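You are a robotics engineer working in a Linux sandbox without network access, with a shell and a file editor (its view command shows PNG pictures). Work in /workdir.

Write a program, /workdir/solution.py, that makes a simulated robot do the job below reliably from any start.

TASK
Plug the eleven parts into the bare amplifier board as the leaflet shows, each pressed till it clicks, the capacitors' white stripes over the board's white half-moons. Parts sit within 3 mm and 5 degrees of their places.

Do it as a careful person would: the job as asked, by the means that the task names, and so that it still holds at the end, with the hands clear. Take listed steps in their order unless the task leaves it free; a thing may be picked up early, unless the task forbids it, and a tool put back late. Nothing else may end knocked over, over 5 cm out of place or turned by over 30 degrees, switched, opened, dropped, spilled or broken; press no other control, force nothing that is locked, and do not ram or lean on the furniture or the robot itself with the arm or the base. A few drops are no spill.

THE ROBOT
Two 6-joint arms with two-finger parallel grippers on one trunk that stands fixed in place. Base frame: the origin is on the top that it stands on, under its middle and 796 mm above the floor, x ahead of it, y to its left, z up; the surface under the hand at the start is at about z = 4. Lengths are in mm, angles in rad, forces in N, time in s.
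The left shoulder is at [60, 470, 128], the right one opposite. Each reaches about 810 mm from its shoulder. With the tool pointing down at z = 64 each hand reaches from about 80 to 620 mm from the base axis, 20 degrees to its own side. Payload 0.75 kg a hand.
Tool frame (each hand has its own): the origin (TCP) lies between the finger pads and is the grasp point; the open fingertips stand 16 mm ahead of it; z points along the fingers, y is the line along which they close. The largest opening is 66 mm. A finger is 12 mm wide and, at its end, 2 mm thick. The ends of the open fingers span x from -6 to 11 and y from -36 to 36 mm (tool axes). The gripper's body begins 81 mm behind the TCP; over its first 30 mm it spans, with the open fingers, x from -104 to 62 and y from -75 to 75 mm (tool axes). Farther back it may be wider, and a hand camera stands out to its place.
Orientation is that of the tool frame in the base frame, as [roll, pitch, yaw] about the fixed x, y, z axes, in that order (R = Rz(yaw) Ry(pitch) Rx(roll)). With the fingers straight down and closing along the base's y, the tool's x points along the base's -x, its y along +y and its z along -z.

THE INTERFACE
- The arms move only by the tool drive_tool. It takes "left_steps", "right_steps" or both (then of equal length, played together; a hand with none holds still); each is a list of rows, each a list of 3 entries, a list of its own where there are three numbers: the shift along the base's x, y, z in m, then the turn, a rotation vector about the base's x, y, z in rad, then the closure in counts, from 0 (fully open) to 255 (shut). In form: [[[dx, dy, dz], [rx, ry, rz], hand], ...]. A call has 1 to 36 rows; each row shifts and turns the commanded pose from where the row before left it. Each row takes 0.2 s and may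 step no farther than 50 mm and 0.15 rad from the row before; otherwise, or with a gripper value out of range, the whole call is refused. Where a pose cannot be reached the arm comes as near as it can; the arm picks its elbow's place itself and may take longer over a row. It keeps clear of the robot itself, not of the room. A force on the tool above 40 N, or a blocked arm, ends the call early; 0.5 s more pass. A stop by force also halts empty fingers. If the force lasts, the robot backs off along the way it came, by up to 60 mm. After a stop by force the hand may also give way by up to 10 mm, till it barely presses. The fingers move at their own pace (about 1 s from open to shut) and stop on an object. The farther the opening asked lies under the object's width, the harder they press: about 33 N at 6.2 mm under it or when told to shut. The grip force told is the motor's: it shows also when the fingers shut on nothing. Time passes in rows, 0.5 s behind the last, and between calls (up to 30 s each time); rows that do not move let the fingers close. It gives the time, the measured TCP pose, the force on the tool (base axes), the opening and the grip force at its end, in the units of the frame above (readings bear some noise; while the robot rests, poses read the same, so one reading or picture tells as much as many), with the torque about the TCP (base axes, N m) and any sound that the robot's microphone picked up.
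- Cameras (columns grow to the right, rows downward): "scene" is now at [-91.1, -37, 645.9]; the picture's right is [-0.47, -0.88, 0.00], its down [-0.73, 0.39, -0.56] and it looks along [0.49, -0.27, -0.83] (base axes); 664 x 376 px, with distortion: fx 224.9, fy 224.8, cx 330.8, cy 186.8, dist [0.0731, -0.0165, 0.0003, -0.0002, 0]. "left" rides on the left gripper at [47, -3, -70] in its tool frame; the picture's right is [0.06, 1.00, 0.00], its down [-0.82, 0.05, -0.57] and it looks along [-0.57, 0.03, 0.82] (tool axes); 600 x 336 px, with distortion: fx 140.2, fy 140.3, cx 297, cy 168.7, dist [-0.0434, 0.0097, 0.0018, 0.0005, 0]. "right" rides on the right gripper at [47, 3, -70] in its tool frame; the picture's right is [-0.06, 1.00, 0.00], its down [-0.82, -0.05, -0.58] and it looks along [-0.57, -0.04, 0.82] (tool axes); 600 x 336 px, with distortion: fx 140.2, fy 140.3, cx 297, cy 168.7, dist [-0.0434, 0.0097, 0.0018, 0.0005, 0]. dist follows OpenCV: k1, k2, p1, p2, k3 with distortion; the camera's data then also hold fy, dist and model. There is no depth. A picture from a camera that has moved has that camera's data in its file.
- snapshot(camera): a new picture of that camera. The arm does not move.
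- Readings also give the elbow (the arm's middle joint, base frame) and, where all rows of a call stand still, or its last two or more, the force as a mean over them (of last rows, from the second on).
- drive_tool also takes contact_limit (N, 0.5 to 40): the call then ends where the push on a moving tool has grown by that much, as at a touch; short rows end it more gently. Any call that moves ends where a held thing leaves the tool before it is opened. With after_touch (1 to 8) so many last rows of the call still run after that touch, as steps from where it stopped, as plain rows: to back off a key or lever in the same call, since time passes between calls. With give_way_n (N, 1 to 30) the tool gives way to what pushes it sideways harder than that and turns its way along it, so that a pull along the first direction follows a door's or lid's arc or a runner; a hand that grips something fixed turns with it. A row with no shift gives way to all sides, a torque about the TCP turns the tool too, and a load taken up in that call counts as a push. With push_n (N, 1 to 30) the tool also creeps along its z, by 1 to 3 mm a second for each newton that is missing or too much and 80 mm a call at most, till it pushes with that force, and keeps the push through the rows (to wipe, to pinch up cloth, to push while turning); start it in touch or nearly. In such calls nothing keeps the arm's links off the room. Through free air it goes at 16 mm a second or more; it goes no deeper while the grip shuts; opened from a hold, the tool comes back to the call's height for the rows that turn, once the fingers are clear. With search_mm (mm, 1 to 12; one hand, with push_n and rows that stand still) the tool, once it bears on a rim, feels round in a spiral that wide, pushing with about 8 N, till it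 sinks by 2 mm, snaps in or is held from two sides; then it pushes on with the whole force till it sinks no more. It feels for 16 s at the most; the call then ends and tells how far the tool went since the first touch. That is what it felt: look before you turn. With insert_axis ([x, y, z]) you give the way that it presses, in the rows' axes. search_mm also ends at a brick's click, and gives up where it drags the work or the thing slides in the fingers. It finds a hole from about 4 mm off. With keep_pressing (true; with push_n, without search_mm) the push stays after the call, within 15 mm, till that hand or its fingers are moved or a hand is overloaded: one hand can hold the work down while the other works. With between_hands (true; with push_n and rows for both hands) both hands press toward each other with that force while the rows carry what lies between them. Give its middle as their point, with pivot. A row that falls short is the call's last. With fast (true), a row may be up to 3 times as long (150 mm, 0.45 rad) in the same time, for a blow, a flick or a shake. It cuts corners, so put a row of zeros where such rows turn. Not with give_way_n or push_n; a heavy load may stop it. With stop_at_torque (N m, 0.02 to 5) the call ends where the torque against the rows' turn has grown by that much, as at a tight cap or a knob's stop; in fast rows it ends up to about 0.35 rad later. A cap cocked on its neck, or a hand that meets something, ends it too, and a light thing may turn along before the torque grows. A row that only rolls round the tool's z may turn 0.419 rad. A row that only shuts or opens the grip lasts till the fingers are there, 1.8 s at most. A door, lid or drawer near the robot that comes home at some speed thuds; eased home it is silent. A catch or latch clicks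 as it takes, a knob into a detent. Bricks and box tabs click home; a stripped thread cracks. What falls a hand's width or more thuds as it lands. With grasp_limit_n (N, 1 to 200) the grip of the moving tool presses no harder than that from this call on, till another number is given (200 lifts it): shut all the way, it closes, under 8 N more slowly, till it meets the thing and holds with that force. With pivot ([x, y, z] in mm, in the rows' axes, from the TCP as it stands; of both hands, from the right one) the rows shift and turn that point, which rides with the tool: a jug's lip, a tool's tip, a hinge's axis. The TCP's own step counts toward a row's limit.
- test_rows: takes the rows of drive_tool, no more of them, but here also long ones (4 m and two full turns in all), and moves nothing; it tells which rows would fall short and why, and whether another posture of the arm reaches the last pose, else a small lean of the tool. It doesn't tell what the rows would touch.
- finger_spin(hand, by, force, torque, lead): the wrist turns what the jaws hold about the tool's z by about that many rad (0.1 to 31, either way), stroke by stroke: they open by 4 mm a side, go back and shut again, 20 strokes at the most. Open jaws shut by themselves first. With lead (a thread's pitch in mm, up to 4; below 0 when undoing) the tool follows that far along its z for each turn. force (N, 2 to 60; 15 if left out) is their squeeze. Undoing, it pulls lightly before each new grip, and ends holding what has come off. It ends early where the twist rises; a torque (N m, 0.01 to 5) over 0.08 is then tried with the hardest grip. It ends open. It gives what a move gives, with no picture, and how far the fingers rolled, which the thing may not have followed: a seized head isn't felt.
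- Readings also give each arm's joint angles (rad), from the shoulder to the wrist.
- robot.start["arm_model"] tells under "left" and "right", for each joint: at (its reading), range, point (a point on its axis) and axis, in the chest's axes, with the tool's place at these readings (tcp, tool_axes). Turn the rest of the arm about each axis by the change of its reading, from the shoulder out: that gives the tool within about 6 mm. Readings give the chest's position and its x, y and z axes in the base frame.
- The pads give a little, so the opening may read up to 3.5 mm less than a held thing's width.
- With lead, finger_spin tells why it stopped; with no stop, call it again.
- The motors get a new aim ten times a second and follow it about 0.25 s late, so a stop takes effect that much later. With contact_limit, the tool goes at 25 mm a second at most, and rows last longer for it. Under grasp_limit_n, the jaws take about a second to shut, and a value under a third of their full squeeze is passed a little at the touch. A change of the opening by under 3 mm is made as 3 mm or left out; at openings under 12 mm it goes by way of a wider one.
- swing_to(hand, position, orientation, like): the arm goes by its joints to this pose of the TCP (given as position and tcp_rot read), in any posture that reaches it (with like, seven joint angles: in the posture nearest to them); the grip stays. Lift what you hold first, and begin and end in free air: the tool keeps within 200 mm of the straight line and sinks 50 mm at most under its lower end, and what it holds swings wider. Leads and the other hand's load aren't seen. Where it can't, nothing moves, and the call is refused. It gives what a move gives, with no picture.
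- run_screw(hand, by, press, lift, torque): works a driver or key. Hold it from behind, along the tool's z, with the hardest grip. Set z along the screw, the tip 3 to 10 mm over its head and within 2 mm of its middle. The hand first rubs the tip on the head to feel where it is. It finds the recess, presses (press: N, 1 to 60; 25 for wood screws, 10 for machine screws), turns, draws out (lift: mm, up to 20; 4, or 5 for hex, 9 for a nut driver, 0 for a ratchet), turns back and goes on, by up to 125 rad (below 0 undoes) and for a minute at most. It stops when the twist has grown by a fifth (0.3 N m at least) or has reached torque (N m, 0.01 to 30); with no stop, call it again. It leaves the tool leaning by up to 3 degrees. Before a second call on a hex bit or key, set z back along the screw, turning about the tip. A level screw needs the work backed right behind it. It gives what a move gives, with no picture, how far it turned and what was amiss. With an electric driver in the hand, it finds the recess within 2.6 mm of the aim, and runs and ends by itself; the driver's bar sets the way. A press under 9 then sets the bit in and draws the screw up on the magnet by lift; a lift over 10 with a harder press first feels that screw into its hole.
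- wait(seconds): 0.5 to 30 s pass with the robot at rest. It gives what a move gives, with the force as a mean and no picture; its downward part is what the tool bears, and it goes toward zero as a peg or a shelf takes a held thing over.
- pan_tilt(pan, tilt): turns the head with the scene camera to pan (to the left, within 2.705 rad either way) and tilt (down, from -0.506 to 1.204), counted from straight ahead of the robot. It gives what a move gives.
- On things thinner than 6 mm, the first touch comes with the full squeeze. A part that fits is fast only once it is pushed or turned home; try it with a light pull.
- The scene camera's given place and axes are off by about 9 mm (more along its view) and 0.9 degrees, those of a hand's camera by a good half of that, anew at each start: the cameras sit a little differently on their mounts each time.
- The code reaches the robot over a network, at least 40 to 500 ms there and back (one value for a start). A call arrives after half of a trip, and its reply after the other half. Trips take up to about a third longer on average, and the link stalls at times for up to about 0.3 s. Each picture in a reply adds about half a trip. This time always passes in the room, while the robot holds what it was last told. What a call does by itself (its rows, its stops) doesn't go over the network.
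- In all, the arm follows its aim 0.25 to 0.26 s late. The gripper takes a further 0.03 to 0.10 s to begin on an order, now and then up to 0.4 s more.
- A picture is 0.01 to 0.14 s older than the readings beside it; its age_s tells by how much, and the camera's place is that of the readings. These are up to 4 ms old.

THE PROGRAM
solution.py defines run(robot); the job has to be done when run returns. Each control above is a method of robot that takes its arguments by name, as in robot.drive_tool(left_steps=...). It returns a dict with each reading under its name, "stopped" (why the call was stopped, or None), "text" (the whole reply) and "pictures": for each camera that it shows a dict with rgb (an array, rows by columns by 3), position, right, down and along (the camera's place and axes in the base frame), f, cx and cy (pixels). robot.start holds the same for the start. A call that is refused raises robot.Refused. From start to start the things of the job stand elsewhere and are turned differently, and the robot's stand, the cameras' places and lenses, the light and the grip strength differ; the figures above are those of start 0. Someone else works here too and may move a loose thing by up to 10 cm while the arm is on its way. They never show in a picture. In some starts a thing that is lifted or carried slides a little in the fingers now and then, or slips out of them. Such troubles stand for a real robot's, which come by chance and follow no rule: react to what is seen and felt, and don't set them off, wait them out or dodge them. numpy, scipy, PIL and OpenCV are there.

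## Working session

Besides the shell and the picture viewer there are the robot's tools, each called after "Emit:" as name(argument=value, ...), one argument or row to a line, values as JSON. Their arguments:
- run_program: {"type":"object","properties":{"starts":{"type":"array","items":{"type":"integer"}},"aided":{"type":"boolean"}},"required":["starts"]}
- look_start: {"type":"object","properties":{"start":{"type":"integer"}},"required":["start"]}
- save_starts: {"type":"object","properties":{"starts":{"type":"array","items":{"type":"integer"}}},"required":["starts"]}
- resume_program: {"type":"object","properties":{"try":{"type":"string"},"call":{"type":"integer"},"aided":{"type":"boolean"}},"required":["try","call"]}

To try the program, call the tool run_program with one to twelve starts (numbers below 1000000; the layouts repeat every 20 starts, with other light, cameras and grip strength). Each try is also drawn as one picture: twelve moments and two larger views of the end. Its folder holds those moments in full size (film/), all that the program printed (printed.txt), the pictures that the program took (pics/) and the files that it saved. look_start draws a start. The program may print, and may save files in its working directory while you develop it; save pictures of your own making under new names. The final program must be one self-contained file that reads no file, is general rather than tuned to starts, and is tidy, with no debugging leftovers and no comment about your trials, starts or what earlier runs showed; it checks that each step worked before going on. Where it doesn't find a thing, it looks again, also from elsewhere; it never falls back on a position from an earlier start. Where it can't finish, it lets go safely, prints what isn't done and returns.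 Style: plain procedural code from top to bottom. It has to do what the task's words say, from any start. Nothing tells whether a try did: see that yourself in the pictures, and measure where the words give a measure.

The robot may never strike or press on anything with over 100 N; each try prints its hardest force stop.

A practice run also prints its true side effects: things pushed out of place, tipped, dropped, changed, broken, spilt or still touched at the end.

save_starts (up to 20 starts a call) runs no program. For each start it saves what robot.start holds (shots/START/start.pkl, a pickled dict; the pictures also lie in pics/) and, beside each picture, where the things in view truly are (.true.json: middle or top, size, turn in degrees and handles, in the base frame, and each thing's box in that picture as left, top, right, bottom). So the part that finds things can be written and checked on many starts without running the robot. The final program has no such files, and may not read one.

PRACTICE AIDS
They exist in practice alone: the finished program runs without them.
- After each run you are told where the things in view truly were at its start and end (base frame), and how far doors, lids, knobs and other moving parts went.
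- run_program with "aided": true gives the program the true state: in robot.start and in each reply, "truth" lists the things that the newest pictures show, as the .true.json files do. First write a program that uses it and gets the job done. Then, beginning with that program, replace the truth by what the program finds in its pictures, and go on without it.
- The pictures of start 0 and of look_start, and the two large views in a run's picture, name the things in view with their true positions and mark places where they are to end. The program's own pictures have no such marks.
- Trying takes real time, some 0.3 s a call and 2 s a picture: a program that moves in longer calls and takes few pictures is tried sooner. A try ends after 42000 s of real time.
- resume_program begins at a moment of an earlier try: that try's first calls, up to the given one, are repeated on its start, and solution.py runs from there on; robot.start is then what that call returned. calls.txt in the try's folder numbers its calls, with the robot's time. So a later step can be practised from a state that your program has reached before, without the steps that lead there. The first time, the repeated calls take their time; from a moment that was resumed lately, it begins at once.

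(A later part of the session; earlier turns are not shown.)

Emit:
run_program(
  starts=[12,22],
)

```text
start 12: the program ran to its end; ended at 2056 s after 1045 calls; force stops 9, the hardest at 48 N; side effects: none; picture: runs/009_start12/film.png
truly, at the start (base frame, mm): bare amplifier board in its holder middle [357.0, -105.0, 16.0], turned -90.0 degrees; yellow transformer middle [386.0, 138.0, 25.0], turned -91.0 degrees; tall black striped capacitor middle [387.0, -255.0, 29.0], turned 90.0 degrees; tall black striped capacitor middle [383.0, 38.0, 29.0], turned -91.0 degrees; upright cooling block middle [387.0, -355.0, 27.0], turned -90.0 degrees; copper choke coil middle [387.0, -305.0, 23.0], turned -90.0 degrees; red film capacitor middle [324.0, 90.0, 23.0], turned -91.0 degrees; short blue striped capacitor middle [384.0, 88.0, 24.0], turned 89.0 degrees; orange speaker relay middle [326.0, 140.0, 22.0], turned -91.0 degrees; orange speaker relay middle [327.0, -279.0, 22.0], turned -90.0 degrees; green terminal block middle [323.0, 40.0, 21.0], turned -91.0 degrees; green terminal block middle [327.0, -331.0, 21.0], turned -90.0 degrees; white slotted parts stand middle [357.0, -305.0, 10.0], turned -90.0 degrees; solder spool middle [471.0, -295.0, 26.0], turned -65.0 degrees; blue test lead middle [265.0, -363.0, 3.0]; pink slotted parts stand middle [354.0, 89.0, 10.0], turned -91.0 degrees
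truly, at the end (base frame, mm): bare amplifier board in its holder middle [356.0, -107.0, 16.0], turned -89.0 degrees; yellow transformer middle [588.0, 270.0, 15.0], turned 120.0 degrees; tall black striped capacitor middle [380.0, -246.0, 29.0], turned 92.0 degrees; tall black striped capacitor middle [408.0, 46.0, 29.0], turned -83.0 degrees; upright cooling block middle [382.0, -346.0, 27.0], turned -88.0 degrees; copper choke coil middle [355.0, -49.0, 32.0], turned -84.0 degrees; red film capacitor middle [356.0, -98.0, 32.0], turned 91.0 degrees; short blue striped capacitor middle [356.0, -153.0, 34.0], turned -89.0 degrees; orange speaker relay middle [319.0, -46.0, 31.0], turned -89.0 degrees; orange speaker relay middle [319.0, -86.0, 31.0], turned -89.0 degrees; green terminal block middle [321.0, -171.0, 30.0], turned -89.0 degrees; green terminal block middle [320.0, -127.0, 30.0], turned -91.0 degrees; red test probe middle [269.0, -64.0, 6.0], turned 87.0 degrees; black test probe middle [233.0, -49.0, 6.0], turned 91.0 degrees; white slotted parts stand middle [351.0, -297.0, 10.0], turned -88.0 degrees; amplifier leaflet middle [518.0, -35.0, 148.0], turned -92.0 degrees
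truly, parts that move: multimeter range dial turns from -120 (shut) to 80 (open) degrees: 0 at the start, 0 to 0 on the way, 0 at the end; multimeter needle turns from -3 (shut) to 96 (open) degrees: -0 at the start, -0 to -0 on the way, -0 at the end; desoldering pump plunger slides from 0 (shut) to 85 (open) mm: -0 at the start, -0 to -0 on the way, -0 at the end
~~~~~~~~~~~~~~^^^^^^^^^^^^^^^^^^^^^^^^^^^^^^^^^^^
    return arr[_make_along_axis_idx(arr_shape, indices, axis)]
           ~~~^^^^^^^^^^^^^^^^^^^^^^^^^^^^^^^^^^^^^^^^^^^^^^^^
IndexError: index 0 is out of bounds for axis 0 with size 0

fast 7

start 22: the program ran to its end; ended at 3609 s after 1648 calls; force stops 8, the hardest at 44 N; side effects: probe red was pushed out of place; probe black was pushed out of place; power strip was pushed out of place; iron cord was pushed out of place; rag was pushed out of place; iron cord is still touched; picture: runs/009_start22/film.png
truly, at the start (base frame, mm): bare amplifier board in its holder middle [357.0, -105.0, 16.0], turned -90.0 degrees; yellow transformer middle [387.0, 145.0, 25.0], turned -90.0 degrees; tall black striped capacitor middle [387.0, -255.0, 29.0], turned 90.0 degrees; tall black striped capacitor middle [282.0, 85.0, 12.0], turned -125.0 degrees; upright cooling block middle [387.0, -355.0, 27.0], turned -90.0 degrees; copper choke coil middle [387.0, -305.0, 23.0], turned -90.0 degrees; red film capacitor middle [327.0, 95.0, 23.0], turned -90.0 degrees; short blue striped capacitor middle [387.0, 95.0, 24.0], turned 90.0 degrees; orange speaker relay middle [327.0, 145.0, 22.0], turned -90.0 degrees; orange speaker relay middle [327.0, -279.0, 22.0], turned -90.0 degrees; green terminal block middle [327.0, 45.0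, 21.0], turned -90.0 degrees; green terminal block middle [327.0, -331.0, 21.0], turned -90.0 degrees; amplifier leaflet middle [513.0, -37.0, 147.0], turned -90.0 degrees; pink slotted parts stand middle [357.0, 95.0, 10.0], turned -90.0 degrees; red test probe middle [269.0, -64.0, 6.0], turned 87.0 degrees; black test probe middle [233.0, -49.0, 6.0], turned 91.0 degrees
truly, at the end (base frame, mm): bare amplifier board in its holder middle [357.0, -106.0, 16.0], turned -91.0 degrees; yellow transformer middle [393.0, -48.0, 34.0], turned 90.0 degrees; tall black striped capacitor middle [367.0, -72.0, 34.0], turned 60.0 degrees; tall black striped capacitor middle [279.0, -322.0, 9.0], turned 6.0 degrees; upright cooling block middle [392.0, -172.0, 36.0], turned -95.0 degrees; copper choke coil middle [357.0, -48.0, 32.0], turned 81.0 degrees; red film capacitor middle [357.0, -96.0, 32.0], turned -91.0 degrees; short blue striped capacitor middle [336.0, -225.0, 24.0], turned 92.0 degrees; orange speaker relay middle [321.0, -83.0, 32.0], turned -91.0 degrees; orange speaker relay middle [321.0, -44.0, 32.0], turned -91.0 degrees; green terminal block middle [320.0, -169.0, 30.0], turned -89.0 degrees; green terminal block middle [320.0, -125.0, 30.0], turned -91.0 degrees; cream power strip middle [249.0, 355.0, 17.0], turned -156.0 degrees; soldering iron plug middle [306.0, 377.0, 27.0], turned -156.0 degrees; black test lead middle [243.0, -357.0, 3.0]; blue rag middle [257.0, 439.0, 17.0], its own corners [[305.0, 484.0, 1.0], [277.0, 398.0, 25.0], [233.0, 442.0, 44.0], [163.0, 502.0, 1.0]], 18% lying open
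truly, parts that move: multimeter range dial turns from -120 (shut) to 80 (open) degrees: 0 at the start, 0 to 0 on the way, 0 at the end; multimeter needle turns from -3 (shut) to 96 (open) degrees: -0 at the start, -0 to -0 on the way, -0 at the end; desoldering pump plunger slides from 0 (shut) to 85 (open) mm: -0 at the start, -0 to -0 on the way, -0 at the end
Not plugged in: blue capacitor, tall capacitor, tall capacitor
fast 8
```

```bash
cd /workdir && ls runs/009_start12 && wc -l runs/009_start*/trace.txt && cut -c1-170 runs/009_start12/trace.txt | head -120
```

```text
calls.txt
film
film.png
log.pkl
pics
printed.txt
solution.py
states.pkl
trace.txt
   918 runs/009_start12/trace.txt
  1128 runs/009_start22/trace.txt
  2046 total
  1    2.4  - swing left T[210. 350. 230.]/180/180 = None 
  2    3.8  - swing right T[ 210. -350.  230.]/180/180 = None 
  6    9.5  - set_opening right 26 =  op 26.0
  8   11.1  - set_opening right 66.00 =  op 66.0
 38   69.2  - set_opening left 26 =  op 26.0
 40   71.5  - set_opening left 66.00 =  op 66.0
 69  120.0  - take_stock [31] = None 
           termi@T[320.9  43.   14.8]/0/-1? 1.19
           termi@T[ 328.3 -328.1   15.1]/0/0? 1.23
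           relay@T[323.  143.2  15.2]/0/0 1.18
           relay@T[ 327.7 -276.1   14.9]/0/0 1.30
           trans@T[382.7 142.3  16.1]/0/-1 1.30
           film @T[321.9  93.1  15.3]/0/0 1.19
           choke@T[ 388.  -301.6   15.6]/0/0 1.57
           blue @T[381.9  92.5  15.5]/0/176 1.03
           tall @T[381.4  42.1  15.2]/0/6 1.22
           tall @T[ 387.9 -251.1   15.3]/0/-179 1.23
           coole@T[ 388.2 -351.3   15.8]/0/0 1.20
 69  120.0  > fill 0
 69  120.0   > inspect termi@T[320.9  43.   14.8]/0/-1?
 79  181.8   < inspect = [4] termi@T[321.2  43.   15.3]/0/0? merit 1.21
 79  181.8   > inspect termi@T[ 328.3 -328.1   15.1]/0/0?
 91  229.9   < inspect = [4] termi@T[ 328.3 -328.    15.2]/0/0? merit 1.31
 91  229.9   - plan termi@T[321.2  43.   15.3]/0/0? 0 = plan(1.15 right w12) 
 91  229.9   - plan termi@T[ 328.3 -328.    15.2]/0/0? 0 = plan(1.01 right w24) 
 91  229.9   > pick termi@T[ 328.3 -328.    15.2]/0/0? right T[ 3.4  0.  20. ]/180/180 24.00
 92  234.1    - set_opening right 40.00 =  op 40.0
 94  238.9    - refit termi@T[ 328.6 -328.1   15.2]/0/0? [view] = True [ 0.3 -0.1 -0. ] [ 0.  -0.   0.3] g3.07 m0.20 n506
 96  240.3    - refit termi@T[ 328.7 -327.8   15.4]/0/0? [view] = True [0.1 0.3 0.2] [ 0.   0.  -0.4] g2.92 m0.22 n658
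 98  243.2    - trim right T[ 332.  -327.7   35.4]/179/-179 [ 3.4  0.  12. ] 1.20 = None [ 0.4  0.3 -0. ] dz 0.2 -> [ 0.4  0.3 -0. ] dz 0.2
 99  244.4    - set_opening right 0 =  op 22.8
100  245.8   < pick = True 
101  245.8   - measure_grip right view = True [-0.8 -0.1  1.4] [ 0.4 -0.2  0.1] op 22.8  g2.20 m0.33 n873
101  245.8   > put right boardT[ 320.1 -122.    25. ]/0/0
103  249.3    - measure_grip right view = True [ 0.8  0.1 -0.2] [-0.4  3.5  0.2] op 22.8  g1.56 m0.25 n899
103  249.3    - track_board view 12 = True [-0.2  0.3  0. ] [ 0.  0. -0.]
105  251.2    - measure_grip right view = True [-0.2  0.   0. ] [-0.  -0.6 -0.1] op 22.8  g1.65 m0.26 n895
105  251.2    - track_board view 3 = True [-0.  -0.2  0.4] [0. 0. 0.]
106  253.1     - trim right T[ 321.3 -122.    51.7]/177/-179 [ 2.65  0.09 26.19] 0.50 = None [ 0.1  0.2 -0. ] dz 3.3 -> [ 0.1  0.2 -0. ] dz 3.3
108  255.7     - bear right [ 2.65  0.09 26.19] 5 =  moved [0. 0. 0.] F [0.9, 1.5, 10.7]
109  272.5        !! search ended [0.9, 0.5, -5.0]
109  272.5    - enter_pins right boardT[ 319.9 -122.    25.4]/0/0 T[ 321.3 -122.    45.7]/177/-179 = True off [ 0.1 -0.4 -1.4] [-0.1  0.  -0.9]
110  274.1        !! right snap None 
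110  274.1    - bear right [ 2.36  0.08 20.2 ] 15 =  moved [ 1.   0.1 -1.2] F [-0.3, -6.9, 34.4]
111  275.9    - bear right [ 3.4  0.  12. ] 0 =  moved [ 0.   0.1 -0.1] F [-2.2, -9.2, 11.8]
112  276.9    - bear right [ 3.4  0.  12. ] 0 =  moved [ 0. -0. -0.] F [-2.3, -8.0, 12.1]
113  278.8    - set_opening right 30.00 =  op 29.8
115  281.4    - swing right T[ 319.1 -119.7   61.4]/174/178 = None 
116  281.4    - refit termi@T[ 319.2 -122.3   25.3]/0/0? [view] = True [-0.7 -0.4 -0.1] [-0. -0.  0.] g1.44 m0.26 n549
116  281.4   < put = True 
116  281.4  < fill = True 
116  281.4  > fill 1
116  281.4   > inspect termi@T[321.2  43.   15.3]/0/0?
127  319.7   < inspect = [4] termi@T[321.2  43.   15.1]/0/0? merit 1.22
127  319.7   - plan termi@T[321.2  43.   15.1]/0/0? 1 = plan(1.15 right w12) 
127  319.7   > pick termi@T[321.2  43.   15.1]/0/0? right T[ 0.   3.4 20. ]/180/-90 12.00
129  329.3    - set_opening right 28.00 =  op 26.8
131  334.5    - refit termi@T[320.6  43.4  14.9]/0/-1? [view] = True [-0.5  0.4 -0.2] [ 0.  -0.  -0.7] g2.04 m0.24 n463
133  336.1    - refit termi@T[320.6  43.7  14.7]/0/0? [view] = True [-0.   0.3 -0.2] [0.  0.  0.6] g2.22 m0.20 n578
136  340.4    - trim right T[320.5  47.1  34.7]/179/-90 [ 3.4  0.  12. ] 1.20 = None [-1.9  2.6  0.1] dz 1.4 -> [0.7 0.3 0.2] dz -0.9
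137  341.7    - set_opening right 0 =  op 10.8
138  343.3   < pick = True 
139  343.3   - measure_grip right view = True [-0.2  0.   0.8] [0.  2.2 0.2] op 10.8  g0.95 m0.53 n712
139  343.3   > put right boardT[ 320.4 -166.    25.4]/0/0
141  348.5    - measure_grip right view = True [-0.9 -0.   0.6] [-0.1 -2.3 -0.3] op 10.8  g0.54 m0.31 n698
141  348.5    - track_board view 12 = True [-0.3 -0.3 -0.4] [ 0.   0.  -0.1]
143  350.2    - measure_grip right view = True [0.  0.  0.8] [0.  1.3 0.1] op 10.8  g0.38 m0.49 n688
143  350.2    - track_board view 3 = True [ 0.  -0.2 -0. ] [ 0.  0. -0.]
146  353.6     - trim right T[ 320.  -165.    52.3]/178/-89 [ 2.29  0.02 27.21] 0.50 = None [0.6 0.8 0.2] dz 2.7 -> [0.  0.3 0.1] dz 1.8
148  356.1     - bear right [ 2.29  0.02 27.21] 5 =  moved [0. 0. 0.] F [1.6, 2.0, 10.7]
148  356.1    - enter_pins right boardT[ 320.  -166.5   25. ]/0/0 T[ 320.  -165.    46.3]/178/-89 = True off [ 0.9 -0.7  2.5] [-0.4  0.2 -0.1]
149  357.5    - bear right [ 2.12  0.01 21.21] 15 =  moved [ 0.  0. -0.] F [-0.9, 0.0, 20.3]
150  358.7    - bear right [ 2.12  0.01 21.21] 21 =  moved [ 0.  -0.1 -0. ] F [1.9, 2.6, 27.3]
151  359.9    - bear right [ 2.12  0.01 21.21] 27 =  moved [-0.1  0.1 -0.1] F [0.5, 3.0, 30.2]
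152  360.9    - bear right [ 2.12  0.01 21.21] 32 =  moved [ 0.  -0.  -0.1] F [3.7, 3.4, 38.8]
153  361.9        !! right None stopped in row 2 (right hand): the force on the tool passed its limit at 42 N (the readings are from after the 
153  361.9    - bear right [ 2.12  0.01 21.21] 36 =  moved [-0.   0.1 -0.1] F [-0.9, -1.4, 4.2]
154  363.1    - bear right [ 3.4  0.  12. ] 0 =  moved [-0.1  0.2  1. ] F [-0.3, -1.2, -2.1]
155  364.1    - bear right [ 3.4  0.  12. ] 0 =  moved [0.2 0.2 0.5] F [-0.3, -0.3, -2.0]
156  365.1    - set_opening right 22.80 =  op 22.8
158  366.9    - refit termi@T[ 320.  -166.5   25. ]/0/0? [view] = False [0. 0. 0.] [0. 0. 0.] g0.18 m0.73 n424
158  366.9   < put = True 
158  366.9   > press_on_top termi@T[ 320.  -166.5   25. ]/0/0?
159  368.3    - set_opening right 0 =  op 0.0
161  370.3    - refit termi@T[ 320.  -166.5   25. ]/0/0? [view] = False [0. 0. 0.] [0. 0. 0.] g0.55 m0.66 n433
161  370.3   < press_on_top = False 
161  370.3   > inspect termi@T[ 320.  -166.5   25. ]/0/0?
171  406.3   < inspect = [4] termi@None merit 0.09
171  406.3   > look_round 0
173  413.6     - track_board view 110 = True [-0.   0.2 -0.3] [0.  0.  0.1]
173  413.6    - locate_board right = True 
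200  459.6     - refit relay@T[322.8 143.1  15.1]/0/-1 [13] 0.60 = True [-0.2 -0.2 -0.1] [ 0.  -0.  -0.5] g2.64 m0.21 n1617
200  459.6     - refit relay@T[ 327.9 -275.8   14.7]/0/0 [13] 0.60 = True [ 0.2  0.4 -0.2] [-0.  -0.  -0.5] g2.79 m0.23 n1533
200  459.6     - refit trans@T[382.4 141.6  16.5]/0/-1 [13] 0.60 = True [-0.4 -0.6  0.4] [-0.1 -0.  -0.4] g2.84 m0.40 n2373
200  459.6     - refit film @T[321.4  92.9  15.2]/0/-1 [13] 0.60 = True [-0.5 -0.2 -0.1] [ 0.  -0.3 -0.6] g2.63 m0.17 n2213
200  459.6     - refit choke@T[ 388.2 -301.4   15.6]/0/0 [13] 0.60 = True [ 0.2  0.2 -0. ] [-0.   0.1  0. ] g3.75 m0.12 n819
200  459.6     - refit blue @T[381.6  91.5  15.1]/0/175 [13] 0.60 = True [-0.3 -1.  -0.4] [-0.1 -0.1 -1.1] g2.08 m0.55 n857
200  459.6     - refit tall @T[380.9  41.1  15.1]/0/2 [13] 0.60 = True [-0.5 -0.9 -0.1] [-0.  -0.  -3.7] g3.15 m0.34 n1610
200  459.6     - refit tall @T[ 388.2 -251.    15.1]/0/179 [13] 0.60 = True [ 0.3  0.1 -0.2] [ 0.  -0.2 -1.1] g3.46 m0.21 n626
200  459.6     - refit coole@T[ 388.6 -351.2   15.9]/0/0 [13] 0.60 = True [0.4 0.1 0.1] [-0.  -0.2  0. ] g1.40 m0.31 n2213
200  459.6    - take_stock [13] = None 
           termi@T[ 331.5 -167.8   31.3]/92/177 0.80
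           relay@T[322.8 143.1  15.1]/0/-1 1.18
           relay@T[ 327.9 -275.8   14.7]/0/0 1.30
           trans@T[382.4 141.6  16.5]/0/-1 1.30
           film @T[321.4  92.9  15.2]/0/-1 1.19
           choke@T[ 388.2 -301.4   15.6]/0/0 1.57
           blue @T[381.6  91.5  15.1]/0/175 1.03
           tall @T[380.9  41.1  15.1]/0/2 1.22
           tall @T[ 388.2 -251.    15.1]/0/179 1.23
           coole@T[ 388.6 -351.2   15.9]/0/0 1.20
200  459.6   < look_round = None 
200  459.6   - plan termi@T[ 331.5 -167.8   31.3]/92/177 1 = plan(4.04 right w24) 
200  459.6   > pick termi@T[ 331.5 -167.8   31.3]/92/177 right T[-13.7   0.   11.4]/89/0 24.00
202  477.0    - set_opening right 40.00 =  op 40.0
204  479.9    - refit termi@T[ 331.5 -168.3   31.6]/92/-177 [view] = True [ 0.  -0.4  0.3] [-0.3  0.1  0.3] g2.04 m0.14 n655
206  481.2    - refit termi@T[ 331.4 -168.1   31.9]/93/-170 [view] = True [-0.1  0.2  0.3] [-0.4  0.4 -0.4] g1.76 m0.18 n784
209  485.5    - trim right T[ 343.6 -167.8   44.9]/176/-178 [ 3.4  0.  12. ] 1.20 = None [-0.5  1.4  0.1] dz -0.0 -> [-0.3 -0.3  0.5] dz -1.3
210  486.7    - set_opening right 0 =  op 22.8
211  488.4   < pick = True 
```

```bash
cd /workdir && ls -la --time-style=full-iso runs/009_start12 runs/009_start22 | cut -c20-; ls runs/009_start22/pics | wc -l; ls -la --time-style=full-iso runs/009_start22/pics | sed -n '4p;100p;300p;$p'; tail -n1 runs/009_start*/trace.txt; nproc
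```

```text
 agent      4096 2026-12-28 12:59:07.279852940 +0000 .
 agent      4096 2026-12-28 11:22:23.267608137 +0000 ..
 agent     23856 1970-01-01 00:00:00.000000000 +0000 calls.txt
 agent      4096 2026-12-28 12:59:06.875852923 +0000 film
 agent   1754046 1970-01-01 00:00:00.000000000 +0000 film.png
 agent 183113190 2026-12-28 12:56:59.783847563 +0000 log.pkl
 agent     20480 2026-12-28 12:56:59.742079342 +0000 pics
 agent       408 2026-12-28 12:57:03.167847705 +0000 printed.txt
 agent     96205 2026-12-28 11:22:23.152094682 +0000 solution.py
 agent  26319946 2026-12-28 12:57:02.821699085 +0000 states.pkl
 agent     71453 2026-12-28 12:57:03.167847705 +0000 trace.txt



 agent      4096 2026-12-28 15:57:31.560304429 +0000 .
 agent      4096 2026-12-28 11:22:23.267608137 +0000 ..
 agent     38534 1970-01-01 00:00:00.000000000 +0000 calls.txt
 agent      4096 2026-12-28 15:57:30.904304401 +0000 film
 agent   1772830 1970-01-01 00:00:00.000000000 +0000 film.png
 agent 311982183 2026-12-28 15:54:25.000296560 +0000 log.pkl
 agent     36864 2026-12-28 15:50:29.201706553 +0000 pics
 agent        70 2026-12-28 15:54:25.000296560 +0000 printed.txt
 agent     96205 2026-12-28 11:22:23.273640579 +0000 solution.py
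 agent  38417339 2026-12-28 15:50:29.216286615 +0000 states.pkl
 agent     91184 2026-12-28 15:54:25.000296560 +0000 trace.txt
1026
-rw-r--r-- 1 agent agent    271 1970-01-01 00:00:00.000000000 +0000 000_left.json
-rw-r--r-- 1 agent agent    273 1970-01-01 00:00:00.000000000 +0000 1020_left.json
-rw-r--r-- 1 agent agent    274 1970-01-01 00:00:00.000000000 +0000 1337_left.json
-rw-r--r-- 1 agent agent 296222 1970-01-01 00:00:00.000000000 +0000 999_right.png
==> runs/009_start12/trace.txt <==
1045 2055.9  cpu 240.775298726

==> runs/009_start22/trace.txt <==
1648 3609.0  cpu 618.512696395
2
```

```bash
cd /workdir && cut -c1-175 runs/009_start12/trace.txt | grep -v "set_opening\|^           [a-z]\|0.60 = True\|track_board\|refit.*True" | sed -n '84,330p' | sed 's/T\[[^]]*\]\/[0-9]*\/-\?[0-9]* \[[^]]*\] [01].[25]0 = None//; s/bear \(right\|left\) \[[^]]*\]/bear/; s/  */ /g' | cut -c1-130
```

```text
244 548.0 - track_stand dict view [319.27 33.52 15.63] = True [-0.4 -0. 0.2] [-0. -0. 0.3] g2.17 m0.52 n4733
245 549.6 - trim left [-0.4 -0.2 -0. ] dz 4.3 -> [-0.4 -0.2 -0. ] dz 4.3
247 552.2 - bear 5 = moved [-0. 0. 0.] F [-1.0, 1.0, 8.7]
248 569.0 !! search ended [5.7, 6.8, -5.0]
248 569.0 - enter_pins left slotT[319.1 33.3 15.8]/0/-1 T[306.5 33.6 27.4]/128/0 = True off [6.8 5.8 0.3] [0.9 0.1 0.3]
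249 570.2 - bear 0 = moved [ 3.4 -1.1 0.2] F [-0.9, -2.9, 2.8]
250 571.2 - bear 0 = moved [ 2.9 -1. -0.1] F [-1.5, -1.8, 4.2]
253 575.3 - swing left T[320.7 31.9 51. ]/128/-3 = None 
254 575.3 - refit termi@T[319.1 33.3 15.8]/0/-1 [view] = False [0. 0. 0.] [0. 0. 0.] g-0.89 m1.72 n527
254 575.3 < put = True 
254 575.3 > inspect termi@T[319.1 33.3 15.8]/0/-1?
264 609.4 < inspect = [4] termi@None? merit 0.61
264 609.4 > look_round 20
267 621.1 - locate_board right = True 
294 668.6 - refit relay@T[322.8 143.1 15.1]/0/-1 [13] 0.60 = False [0. 0. 0.] [0. 0. 0.] g1.21 m1.36 n1710
294 668.6 - refit trans@T[382.4 141.6 16.5]/0/-1 [13] 0.60 = False [0. 0. 0.] [0. 0. 0.] g0.62 m1.81 n2655
294 668.6 - refit film @T[321.4 92.9 15.2]/0/-1 [13] 0.60 = False [0. 0. 0.] [0. 0. 0.] g-0.25 m1.48 n1691
294 668.6 - refit blue @T[381.6 91.5 15.1]/0/175 [13] 0.60 = False [0. 0. 0.] [0. 0. 0.] g-0.11 m1.57 n787
294 668.6 - refit tall @T[380.9 41.1 15.1]/0/2 [13] 0.60 = False [0. 0. 0.] [0. 0. 0.] g-0.83 m2.09 n1471
294 668.6 - take_stock [13] = None 
294 668.6 < look_round = None 
294 668.6 - plan termi@T[334.6 37.6 14.9]/0/-1 1 = plan(1.17 right w24) 
294 668.6 > pick termi@T[334.6 37.6 14.9]/0/-1 right T[ 3.4 0. 20. ]/180/180 24.00
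303 707.7 - trim right [-3.3 0.4 0.3] dz -1.0 -> [-0.2 1. 0.1] dz -1.9
305 710.1 < pick = True 
306 710.1 - measure_grip right view = True [-0.8 0.1 0.9] [-0. 0.5 0.2] op 22.8 g2.11 m0.36 n883
306 710.1 > put right boardT[ 320.2 -166.4 24.9]/0/0
308 714.8 - measure_grip right view = True [ 0.4 -0. 0.4] [-0.1 2.6 0.3] op 22.8 g1.39 m0.26 n893
310 716.3 - measure_grip right view = True [ 0.2 0. -0.5] [-0.2 0.1 -0. ] op 22.8 g1.71 m0.25 n904
312 718.9 - trim right [4.6 3.7 0.2] dz 1.2 -> [0.4 0.2 0. ] dz 1.7
313 720.3 - enter_pins right boardT[ 320.4 -166.5 25.3]/0/0 T[ 322.1 -166.4 45. ]/177/-178 = True off [ 0.7 -0.3 0.6] [-0. -0.5 0.
314 721.9 - bear 15 = moved [-0.2 -0.4 -2. ] F [7.0, 8.9, 15.9]
315 723.0 !! right snap None 
315 723.0 - bear 21 = moved [-0. 0.5 -0.7] F [7.1, 8.4, 27.7]
316 724.9 - bear 0 = moved [-0.1 0.1 -0.1] F [4.2, 3.3, -0.2]
317 725.9 - bear 0 = moved [0. 0. 0.] F [4.1, 4.2, -1.5]
320 729.1 < put = True 
320 729.1 < fill = True 
320 729.1 > fill 2
320 729.1 - plan relay@T[329. 143.9 15.1]/0/2 2 = plan(1.15 left w16) 
320 729.1 - plan relay@T[ 327.7 -275.7 14.7]/0/0 2 = plan(1.01 right w16) 
320 729.1 > pick relay@T[ 327.7 -275.7 14.7]/0/0 right T[ 0. 3.4 21. ]/180/-90 15.50
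327 740.7 - trim right [ 0.5 0.8 -0.2] dz -0.6 -> [ 0.5 0.8 -0.2] dz -0.6
329 743.3 < pick = True 
330 743.3 - measure_grip right view = True [-0.1 0. 0.9] [-0.2 1. 0. ] op 14.4 g2.09 m0.22 n822
330 743.3 > put right boardT[318.9 -40.5 25.3]/0/0
332 747.1 - measure_grip right view = True [ 0. -0. 0.5] [-0. 1.7 0.1] op 14.4 g1.76 m0.38 n819
334 748.9 - measure_grip right view = True [-0.2 -0. 0.4] [0.1 0.2 0. ] op 14.4 g1.66 m0.43 n813
341 755.0 - trim right [ 0. 0.8 -0.1] dz 1.3 -> [-1.3 0.1 -0.3] dz 2.0
343 758.2 - bear 5 = moved [0. 0. 0.] F [1.8, 4.0, 10.6]
343 758.2 - enter_pins right boardT[318.9 -40.4 25.3]/0/0 T[318.8 -39.4 46.4]/176/-89 = True off [ 0.7 -2.1 2.5] [-0.5 0.5 0.4]
344 759.7 - bear 15 = moved [0. 0. 0.1] F [2.0, 4.8, 20.0]
345 760.9 - bear 21 = moved [-0.1 -0.1 -0. ] F [3.5, 6.6, 28.8]
346 762.0 - bear 27 = moved [ 0. 0.1 -0.3] F [3.6, 7.5, 33.2]
347 763.2 - bear 32 = moved [-0.3 0.2 -0.5] F [5.8, 8.9, 35.4]
348 764.2 !! right None stopped in row 2 (right hand): the force on the tool passed its limit at 42 N (the readings are from after
348 764.2 - bear 36 = moved [ 0.1 -0.5 -0.6] F [-0.1, -1.7, -0.8]
349 765.4 - bear 0 = moved [ 0.3 -0.3 0.1] F [0.3, 3.3, -1.3]
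350 766.4 - bear 0 = moved [0. 0. 0.2] F [0.5, 1.9, -1.4]
353 769.2 - refit relay@T[318.9 -40.4 25.3]/0/0 [view] = False [0. 0. 0.] [0. 0. 0.] g0.16 m1.71 n489
353 769.2 < put = True 
353 769.2 > press_on_top relay@T[318.9 -40.4 25.3]/0/0?
356 772.6 - refit relay@T[318.9 -40.4 25.3]/0/0? [view] = False [0. 0. 0.] [0. 0. 0.] g0.16 m1.62 n390
356 772.6 < press_on_top = False 
356 772.6 > inspect relay@T[318.9 -40.4 25.3]/0/0?
366 805.9 < inspect = [4] relay@None? merit 0.12
366 805.9 - plan relay@T[329. 143.9 15.1]/0/2 2 = plan(1.15 left w16) 
366 805.9 > pick relay@T[329. 143.9 15.1]/0/2 left T[-0. -3.4 21. ]/180/89 15.50
374 823.3 - trim left [ 0.7 0.4 -0.3] dz -1.1 -> [ 0.7 0.4 -0.3] dz -1.1
376 825.9 < pick = True 
377 825.9 - measure_grip left view = True [-0.2 0. 1.4] [ 0.5 3.4 -0.2] op 14.4 g1.36 m0.48 n1012
377 825.9 > put left boardT[318.9 -40.4 25.3]/0/0
379 829.8 - measure_grip left view = True [0. 0. 0.3] [0.1 0.4 0. ] op 14.4 g1.75 m0.49 n1007
381 831.7 - measure_grip left view = True [-0. 0.1 0.1] [-0.1 0.4 0. ] op 14.4 g1.68 m0.49 n1005
383 833.9 - trim left [-1.3 -0.9 -0. ] dz -1.3 -> [ 0.3 -0.3 -0.1] dz -1.0
385 837.3 - bear 5 = moved [-0.1 -0.1 -0.8] F [2.2, -3.1, 8.5]
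385 837.3 - enter_pins left boardT[318.8 -40.5 25.4]/0/0 T[318.5 -42.3 47.3]/175/90 = True off [-0. 0.9 2.7] [0. 0.5 0.1]
386 838.9 - bear 15 = moved [-0.1 0.1 -0.1] F [-0.2, 1.0, 16.5]
387 840.1 - bear 21 = moved [-0.1 -0.1 -0. ] F [5.3, -8.4, 27.5]
388 841.3 - bear 27 = moved [ 0. -0.2 -0.4] F [4.2, -8.5, 32.7]
389 842.8 !! left None stopped in row 3 (left hand): the force on the tool passed its limit at 40 N (the readings are from after t
389 842.8 - bear 32 = moved [ 0.1 -0.5 -1. ] F [-1.5, 3.2, -1.0]
390 844.2 - bear 0 = moved [ 0.1 -0.2 0.4] F [1.6, -4.3, -3.1]
391 845.2 - bear 0 = moved [ 0.8 -2.6 5.5] F [5.4, -8.7, -1.1]
394 848.2 < put = True 
394 848.2 > press_on_top relay@T[316.1 -44. 26.5]/0/0
400 860.2 - trim right T[318.3 -36.7 60.6]/180/-120 [ 3.4 0. 16. ] 0.80 = None [-4.1 4.1 0.1] dz 5.8 -> [ 0.2 -0. 0.7] dz 5.3
402 863.0 - bear 15 = moved [-1.7 -0.7 -1.2] F [-0.3, -0.7, 20.8]
403 864.2 - bear 21 = moved [-0.1 -0.3 -0.1] F [-0.1, 0.5, 28.9]
404 865.4 - bear 27 = moved [ 0.2 -0.2 -0.2] F [3.2, 3.6, 35.8]
405 866.4 !! right None stopped in row 2 (right hand): the force on the tool passed its limit at 41 N (the readings are from after
405 866.4 - bear 32 = moved [-0.3 0.1 0.4] F [-1.3, -0.8, 0.4]
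406 867.4 - bear 0 = moved [ 0.2 0.1 -0.3] F [2.8, 5.2, 4.4]
407 868.8 < press_on_top = False 
407 868.8 - plan relay@T[316.7 -39.6 26.6]/0/1 2 = plan(1.01 right w16) 
407 868.8 > pick relay@T[316.7 -39.6 26.6]/0/1 right T[ 0. 3.4 21. ]/180/-90 15.50
414 877.4 - trim right [ 0.3 0.2 -0.2] dz 2.4 -> [ 0.3 0.2 -0.2] dz 2.4
417 881.2 < pick = True 
418 881.2 - measure_grip right view = True [ 2.2 -0. 0.2] [0.4 8.9 0. ] op 14.4 g2.03 m0.28 n838
418 881.2 > put right boardT[318.8 -40.5 25.4]/0/0
420 883.6 - measure_grip right view = True [-0.3 0.1 0.5] [-0.4 1. -0. ] op 14.4 g1.85 m0.41 n832
422 885.2 - measure_grip right view = True [0. 0.1 0.5] [-0.2 1.5 0. ] op 14.4 g1.38 m0.42 n824
425 888.9 - trim right [ 1.2 -0.1 -0.2] dz 3.7 -> [0.4 0. 0.3] dz 3.7
427 892.4 - bear 5 = moved [-0.1 -0.5 -0.8] F [1.7, 3.6, 8.1]
427 892.4 - enter_pins right boardT[317.2 -41.2 25.1]/0/1 T[317.2 -41. 47.6]/168/-88 = True off [-0.5 -0.1 2.6] [-0. 0.6 -0.3]
428 893.8 - bear 15 = moved [-0.1 0.4 -0.5] F [5.9, 8.6, 16.3]
429 895.0 - bear 21 = moved [-0. 0.1 -1.5] F [5.9, 9.1, 20.5]
430 896.2 - bear 27 = moved [-0.1 0.2 -1.8] F [6.5, 10.3, 25.0]
431 897.4 - bear 32 = moved [ 0.3 0. -1.2] F [6.3, 10.6, 31.5]
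432 898.5 !! right snap stopped in row 3 (right hand): the force on the tool passed its limit at 40 N (the readings are from after
432 898.5 - bear 36 = moved [-0.1 0.6 -1.7] F [0.4, -0.3, -4.4]
433 899.5 - bear 0 = moved [-0.1 0.1 0. ] F [1.2, 1.5, 0.7]
434 900.5 - bear 0 = moved [-0.1 0. 0. ] F [1.1, 0.7, -2.7]
437 903.8 < put = True 
437 903.8 < fill = True 
437 903.8 > fill 3
437 903.8 > look_round -20
439 908.3 - locate_board right = True 
466 953.4 - take_stock [13] = None 
466 953.4 < look_round = None 
466 953.4 - plan relay@T[338.8 -46.1 32.7]/90/-110 3 = plan(3.65 right w19) 
466 953.4 > pick relay@T[338.8 -46.1 32.7]/90/-110 right T[-14.2 0. 8.8]/105/0 19.00
475 981.2 - trim right [-1.3 1.7 0. ] dz 0.7 -> [0.6 0.3 0.3] dz -1.5
477 984.0 < pick = True 
478 984.0 - measure_grip right view = True [ 0.2 -0. 1.6] [-0.2 4. 0.2] op 17.8 g2.47 m0.73 n918
478 984.0 > put right tableT[183.9 105.6 7.1]/90/-90
480 989.8 - measure_grip right view = True [-1.4 -0.1 1.5] [ 0.3 -3. 0.2] op 17.8 g2.92 m0.20 n882
482 991.6 - measure_grip right view = True [ 0.1 -0. -0.1] [-0. 0.4 0.1] op 17.8 g2.52 m0.19 n885
485 996.0 - bear 0 = moved [-0.1 -0.4 -0.1] F [1.0, 2.1, -0.8]
486 997.0 - bear 0 = moved [-0. -0. -0.] F [-0.5, 3.0, 1.6]
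489 999.9 < put = True 
489 999.9 > inspect relay@T[183.7 103.3 5.8]/89/-114?
494 1015.7 < inspect = [view view] relay@T[185. 102.4 6.5]/90/49 merit 1.49
494 1015.7 - plan relay@T[185. 102.4 6.5]/90/49 3 = plan(2.79 left w19) 
494 1015.7 > pick relay@T[185. 102.4 6.5]/90/49 left T[-9.5 0. 21.9]/134/180 19.00
501 1029.3 - trim left [ 0.6 -0.2 0. ] dz -0.1 -> [ 0.6 -0.2 0. ] dz -0.1
503 1032.0 < pick = True 
504 1032.0 - measure_grip left view = True [-0.6 0.1 1.7] [ 0.4 -0.9 -0.1] op 17.8 g2.63 m0.55 n991
504 1032.0 > put left boardT[318. -81.5 25. ]/0/1
506 1039.3 - measure_grip left view = True [ 1. -0.2 -1.6] [ 0.3 1.7 -0.1] op 17.8 g2.24 m0.80 n1013
508 1041.7 - measure_grip left view = True [ 0.9 0. -1.4] [-0.1 1. -0.3] op 17.8 g2.13 m0.51 n1046
509 1043.3 < put = False 
509 1043.3 > put left slotT[334.4 30.9 15.4]/0/2
511 1046.8 - measure_grip left view = True [-1.4 0.1 1.7] [-0. -1.4 0.2] op 17.8 g2.15 m0.74 n1014
511 1046.8 - track_stand dict view [334.38 30.93 15.37] = True [-1.8 1.4 1.1] [-0. 0. 0.1] g1.94 m0.51 n6975
513 1048.5 - measure_grip left view = True [0.1 0.1 0.1] [-0.4 0.6 -0.1] op 17.8 g2.21 m0.55 n1003
513 1048.5 - track_stand dict view [332.72 32.28 16.49] = True [-1.6 0.8 0.6] [-0. 0. 0.6] g1.60 m0.63 n5842
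516 1051.9 - trim left [ 1.5 -3.2 0.2] dz 3.8 -> [0.4 0. 0.4] dz 2.9
518 1054.5 - bear 5 = moved [ 0.1 -0.1 0. ] F [0.4, -3.9, 9.7]
519 1068.5 !! search ended [-8.9, 0.7, -0.2]
519 1068.5 - enter_pins left slotT[331.7 32.8 17.1]/0/3 T[322.4 32.1 38.6]/133/-176 = False off [-9.5 0.4 4.2] [ 0.4 -0.9 -1.5]
521 1071.0 - swing left T[303.6 25.9 57.3]/133/178 = None 
521 1071.0 < put = False 
521 1071.0 > put left slotT[333.1 55.9 15.4]/0/2
523 1073.1 - measure_grip left view = True [-0.1 -0. -0.1] [-0. -0.7 0. ] op 17.8 g2.31 m0.66 n1008
523 1073.1 - track_stand dict view [333.1 55.9 15.37] = False [ 0.7 4.9 -0.6] [ 0. -0. 0.9] g0.43 m1.22 n7287
523 1073.1 < put = False 
523 1073.1 > put left slotT[329.3 130.8 15.4]/0/2
525 1075.9 - measure_grip left view = True [-0. -0. 0.5] [ 0.1 0.7 -0. ] op 17.8 g2.53 m0.55 n996
525 1075.9 - track_stand dict view [329.27 130.8 15.37] = False [ 1.7 -2.7 -0.6] [ 0. 0. -1.1] g0.78 m1.13 n8040
525 1075.9 < put = False 
525 1075.9 > put left slotT[328. 155.8 15.4]/0/2
527 1077.6 - measure_grip left view = True [-0.1 0.2 0.2] [-0.3 -0.2 0.5] op 17.8 g2.16 m0.56 n993
527 1077.6 - track_stand dict view [327.99 155.76 15.37] = False [ 3. -4.1 -0.6] [-0. 0. 0.4] g0.55 m1.27 n6429
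527 1077.6 < put = False 
527 1077.6 > put left boardT[317.6 -81.2 24.9]/0/1
529 1082.4 - measure_grip left view = True [ 0.5 -0.2 -0.8] [ 0.8 0. -0.1] op 17.8 g2.11 m0.73 n1011
531 1084.1 - measure_grip left view = True [ 0.8 -0. -1.3] [ 0.1 0.4 -0.4] op 17.8 g2.19 m0.62 n1041
534 1087.3 - trim left [ 0.7 -0.5 0.1] dz 1.8 -> [ 0. -0.1 0.4] dz 1.4
536 1089.9 - bear 5 = moved [-0.1 0.1 -0.3] F [0.8, -4.7, 8.3]
537 1106.7 !! search ended [0.3, -1.2, -2.9]
537 1106.7 - enter_pins left boardT[317.6 -81.2 24.9]/0/1 T[310.1 -81.7 46. ]/133/-179 = True off [-0.3 -1.5 1.7] [ 1.1 -1.4 -1.8]
538 1108.3 - bear 15 = moved [-0.1 -0.1 -0.2] F [-2.9, -4.0, 20.6]
539 1109.5 !! left snap None 
539 1109.5 - bear 21 = moved [ 0.2 0.2 -1.3] F [-3.8, 1.2, 23.0]
540 1112.1 - bear 0 = moved [0.1 0.1 0.2] F [-3.5, -1.9, 3.2]
541 1113.1 - bear 0 = moved [ 0.1 -0. -0. ] F [-3.5, -2.1, 2.4]
544 1117.7 - swing left T[313.1 -88.1 71.4]/130/174 = None 
545 1117.7 < put = True 
545 1117.7 < fill = True 
545 1117.7 > fill 4
545 1117.7 - plan film @T[331.3 93.5 15.1]/0/3 4 = plan(1.32 right w12) 
545 1117.7 > pick film @T[331.3 93.5 15.1]/0/3 right T[ 0. 0.2 22. ]/165/-90 12.00
549 1129.5 - refit film @T[331.3 93.5 15.1]/0/3 [view] = False [0. 0. 0.] [0. 0. 0.] g-0.80 m1.70 n514
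550 1130.9 < pick = False 
550 1130.9 > inspect film @T[331.3 93.5 15.1]/0/3?
556 1153.2 < inspect = [view view] film @T[342. 90.5 34.4]/176/7 merit 1.34
556 1153.2 - plan film @T[342. 90.5 34.4]/176/7 4 = plan(4.59 left w23) 
556 1153.2 > pick film @T[342. 90.5 34.4]/176/7 left T[-14.3 0. 3.4]/44/0 23.00
563 1168.9 - trim left [-0.1 -0.8 -0.2] dz 0.7 -> [-0.1 -0.8 -0.2] dz 0.7
565 1171.6 < pick = True 
566 1171.6 - measure_grip left view = True [0.2 0. 0. ] [ 0.4 -7.6 -0. ] op 21.8 g2.31 m0.47 n1140
566 1171.6 > put left tableT[191.4 23.4 5.4]/90/-135
568 1177.2 - measure_grip left view = True [-0.8 0. 1. ] [-0.1 7.6 0. ] op 21.8 g3.86 m0.25 n1013
570 1179.8 - measure_grip left view = True [ 0. -0. 0.1] [-0.3 -0.2 -0. ] op 21.8 g3.74 m0.24 n1017
573 1183.9 - bear 0 = moved [ 0. 0. -0.] F [-1.2, 0.2, 0.3]
574 1184.9 - bear 0 = moved [ 0.1 0. -0. ] F [0.5, -0.1, -0.7]
577 1187.3 < put = True 
577 1187.3 > inspect film @T[191.8 24.5 5.3]/90/135?
588 1224.5 < inspect = [4] film @T[178.8 11.2 4.6]/89/9? merit 1.61
588 1224.5 - plan film @T[178.8 11.2 4.6]/89/9? 4 = plan(2.96 left w23) 
588 1224.5 > pick film @T[178.8 11.2 4.6]/89/9? left T[-14.3 0. 15.6]/135/0 23.00
595 1236.2 - trim left [0.8 0.7 0.3] dz 0.2 -> [0.8 0.7 0.3] dz 0.2
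597 1238.8 < pick = True 
598 1238.8 - measure_grip left view = True [-0.5 0.1 0.5] [-0.1 0.7 -0.1] op 21.8 g3.99 m0.16 n1021
598 1238.8 > put left slotT[337.3 32.9 15.3]/0/3
600 1245.0 - measure_grip left view = True [-0.2 -0.1 0.5] [-0.1 -0.7 0. ] op 21.8 g2.83 m0.22 n1017
600 1245.0 - track_stand dict view [337.25 32.85 15.27] = True [ 1.2 -1.3 0.2] [-0. -0. 2.7] g1.75 m0.86 n3496
602 1246.7 - measure_grip left view = True [-0. -0. -0.] [ 0.1 -0.2 -0.1] op 21.8 g2.47 m0.18 n1021
602 1246.7 - track_stand dict view [341.46 30.42 15.47] = False [-0.1 0.4 0.3] [-0. -0. 2.6] g1.77 m1.05 n4477
603 1248.3 < put = False 
603 1248.3 > put left slotT[335.6 57. 15.3]/0/3
605 1250.0 - measure_grip left view = True [ 0.1 0. -0.1] [-0.1 0.2 0.1] op 21.8 g2.90 m0.19 n1019
605 1250.0 - track_stand dict view [335.62 57. 15.27] = True [3.2 0.1 0.3] [-0. -0. -1.3] g1.65 m0.51 n4042
607 1252.0 - measure_grip left view = True [ 0.1 -0. -0.3] [ 0.1 0. -0.2] op 21.8 g2.57 m0.20 n1024
607 1252.0 - track_stand dict view [342.71 54.36 16.02] = True [ 4.2 0.4 -0.3] [ 0. 0. -1.1] g1.87 m0.47 n5173
611 1256.0 - trim left [-0.6 -1. -0.1] dz 4.0 -> [ 0.1 -0.1 0.1] dz 1.6
612 1257.6 - enter_pins left slotT[346.1 55.3 15.7]/0/6 T[331.7 53.6 31.1]/135/6 = True off [ 0. 0.8 -0.6] [ 0.9 0.4 -0.2]
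613 1259.0 - bear 0 = moved [0.2 0. 0.1] F [-0.9, 0.0, 0.1]
614 1259.9 - bear 0 = moved [0.1 0. 0.1] F [-0.7, 1.9, -0.2]
617 1262.8 < put = True 
617 1262.8 - plan film @T[345.9 55.6 15.5]/0/6 4 = plan(1.16 right w12) 
617 1262.8 > pick film @T[345.9 55.6 15.5]/0/6 right T[ 0. 0.2 22. ]/165/-90 12.00
626 1280.4 - trim right [-0. 1.4 0.3] dz -0.7 -> [ 0.3 0.3 -0.2] dz -0.9
628 1283.0 < pick = True 
629 1283.0 - measure_grip right view = True [-2.1 -0. 0.8] [ 0.2 0.2 -0.2] op 10.8 g1.68 m0.12 n754
629 1283.0 > put right boardT[353.9 -92.4 24.9]/0/1
631 1286.4 - measure_grip right view = True [-0.1 0.1 0.8] [0.1 2.1 0. ] op 10.8 g1.55 m0.09 n738
633 1288.6 - measure_grip right view = True [-0.3 0. 0.2] [-0.2 -1.4 0.2] op 10.8 g1.47 m0.12 n736
640 1295.3 - trim right [0.6 1.4 0.2] dz 6.3 -> [-1.5 -0.1 -0.5] dz 6.4
642 1298.3 - bear 5 = moved [-0.1 0. -0.1] F [2.8, 1.6, 11.1]
642 1298.3 - enter_pins right boardT[354.4 -93.4 25.3]/0/1 T[354.5 -95.4 46.5]/163/-88 = True off [2.1 0.5 3.1] [-0.3 -0.2 0.5]
643 1299.7 - bear 15 = moved [-0. -0.1 0.1] F [2.3, 3.8, 19.6]
644 1300.9 - bear 21 = moved [-0. -0. 0.] F [3.9, 3.6, 24.6]
645 1302.2 - bear 27 = moved [-0.1 0.1 -0.2] F [4.1, 4.2, 28.5]
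646 1303.3 !! right None stopped in row 3 (right hand): the force on the tool passed its limit at 41 N (the readings are from afte
646 1303.3 - bear 32 = moved [-0. 0.3 -0.3] F [-0.2, -0.3, -0.4]
647 1304.4 - bear 0 = moved [0.5 0.3 0. ] F [3.2, 3.2, 4.1]
648 1305.3 - bear 0 = moved [0. 0. 0.] F [3.0, 3.2, 2.7]
651 1308.7 - refit film @T[354.4 -93.4 25.3]/0/1 [view] = False [0. 0. 0.] [0. 0. 0.] g-0.34 m1.50 n520
651 1308.7 < put = True 
651 1308.7 > press_on_top film @T[354.4 -93.4 25.3]/0/1?
654 1312.9 - refit film @T[354.4 -93.4 25.3]/0/1? [view] = False [0. 0. 0.] [0. 0. 0.] g-0.19 m1.36 n395
654 1312.9 < press_on_top = False 
654 1312.9 > inspect film @T[354.4 -93.4 25.3]/0/1?
659 1327.8 < inspect = [view view] film @T[350. -94.9 31.7]/90/90 merit 1.23
659 1327.8 - plan film @T[350. -94.9 31.7]/90/90 4 = plan(4.01 right w23) 
```

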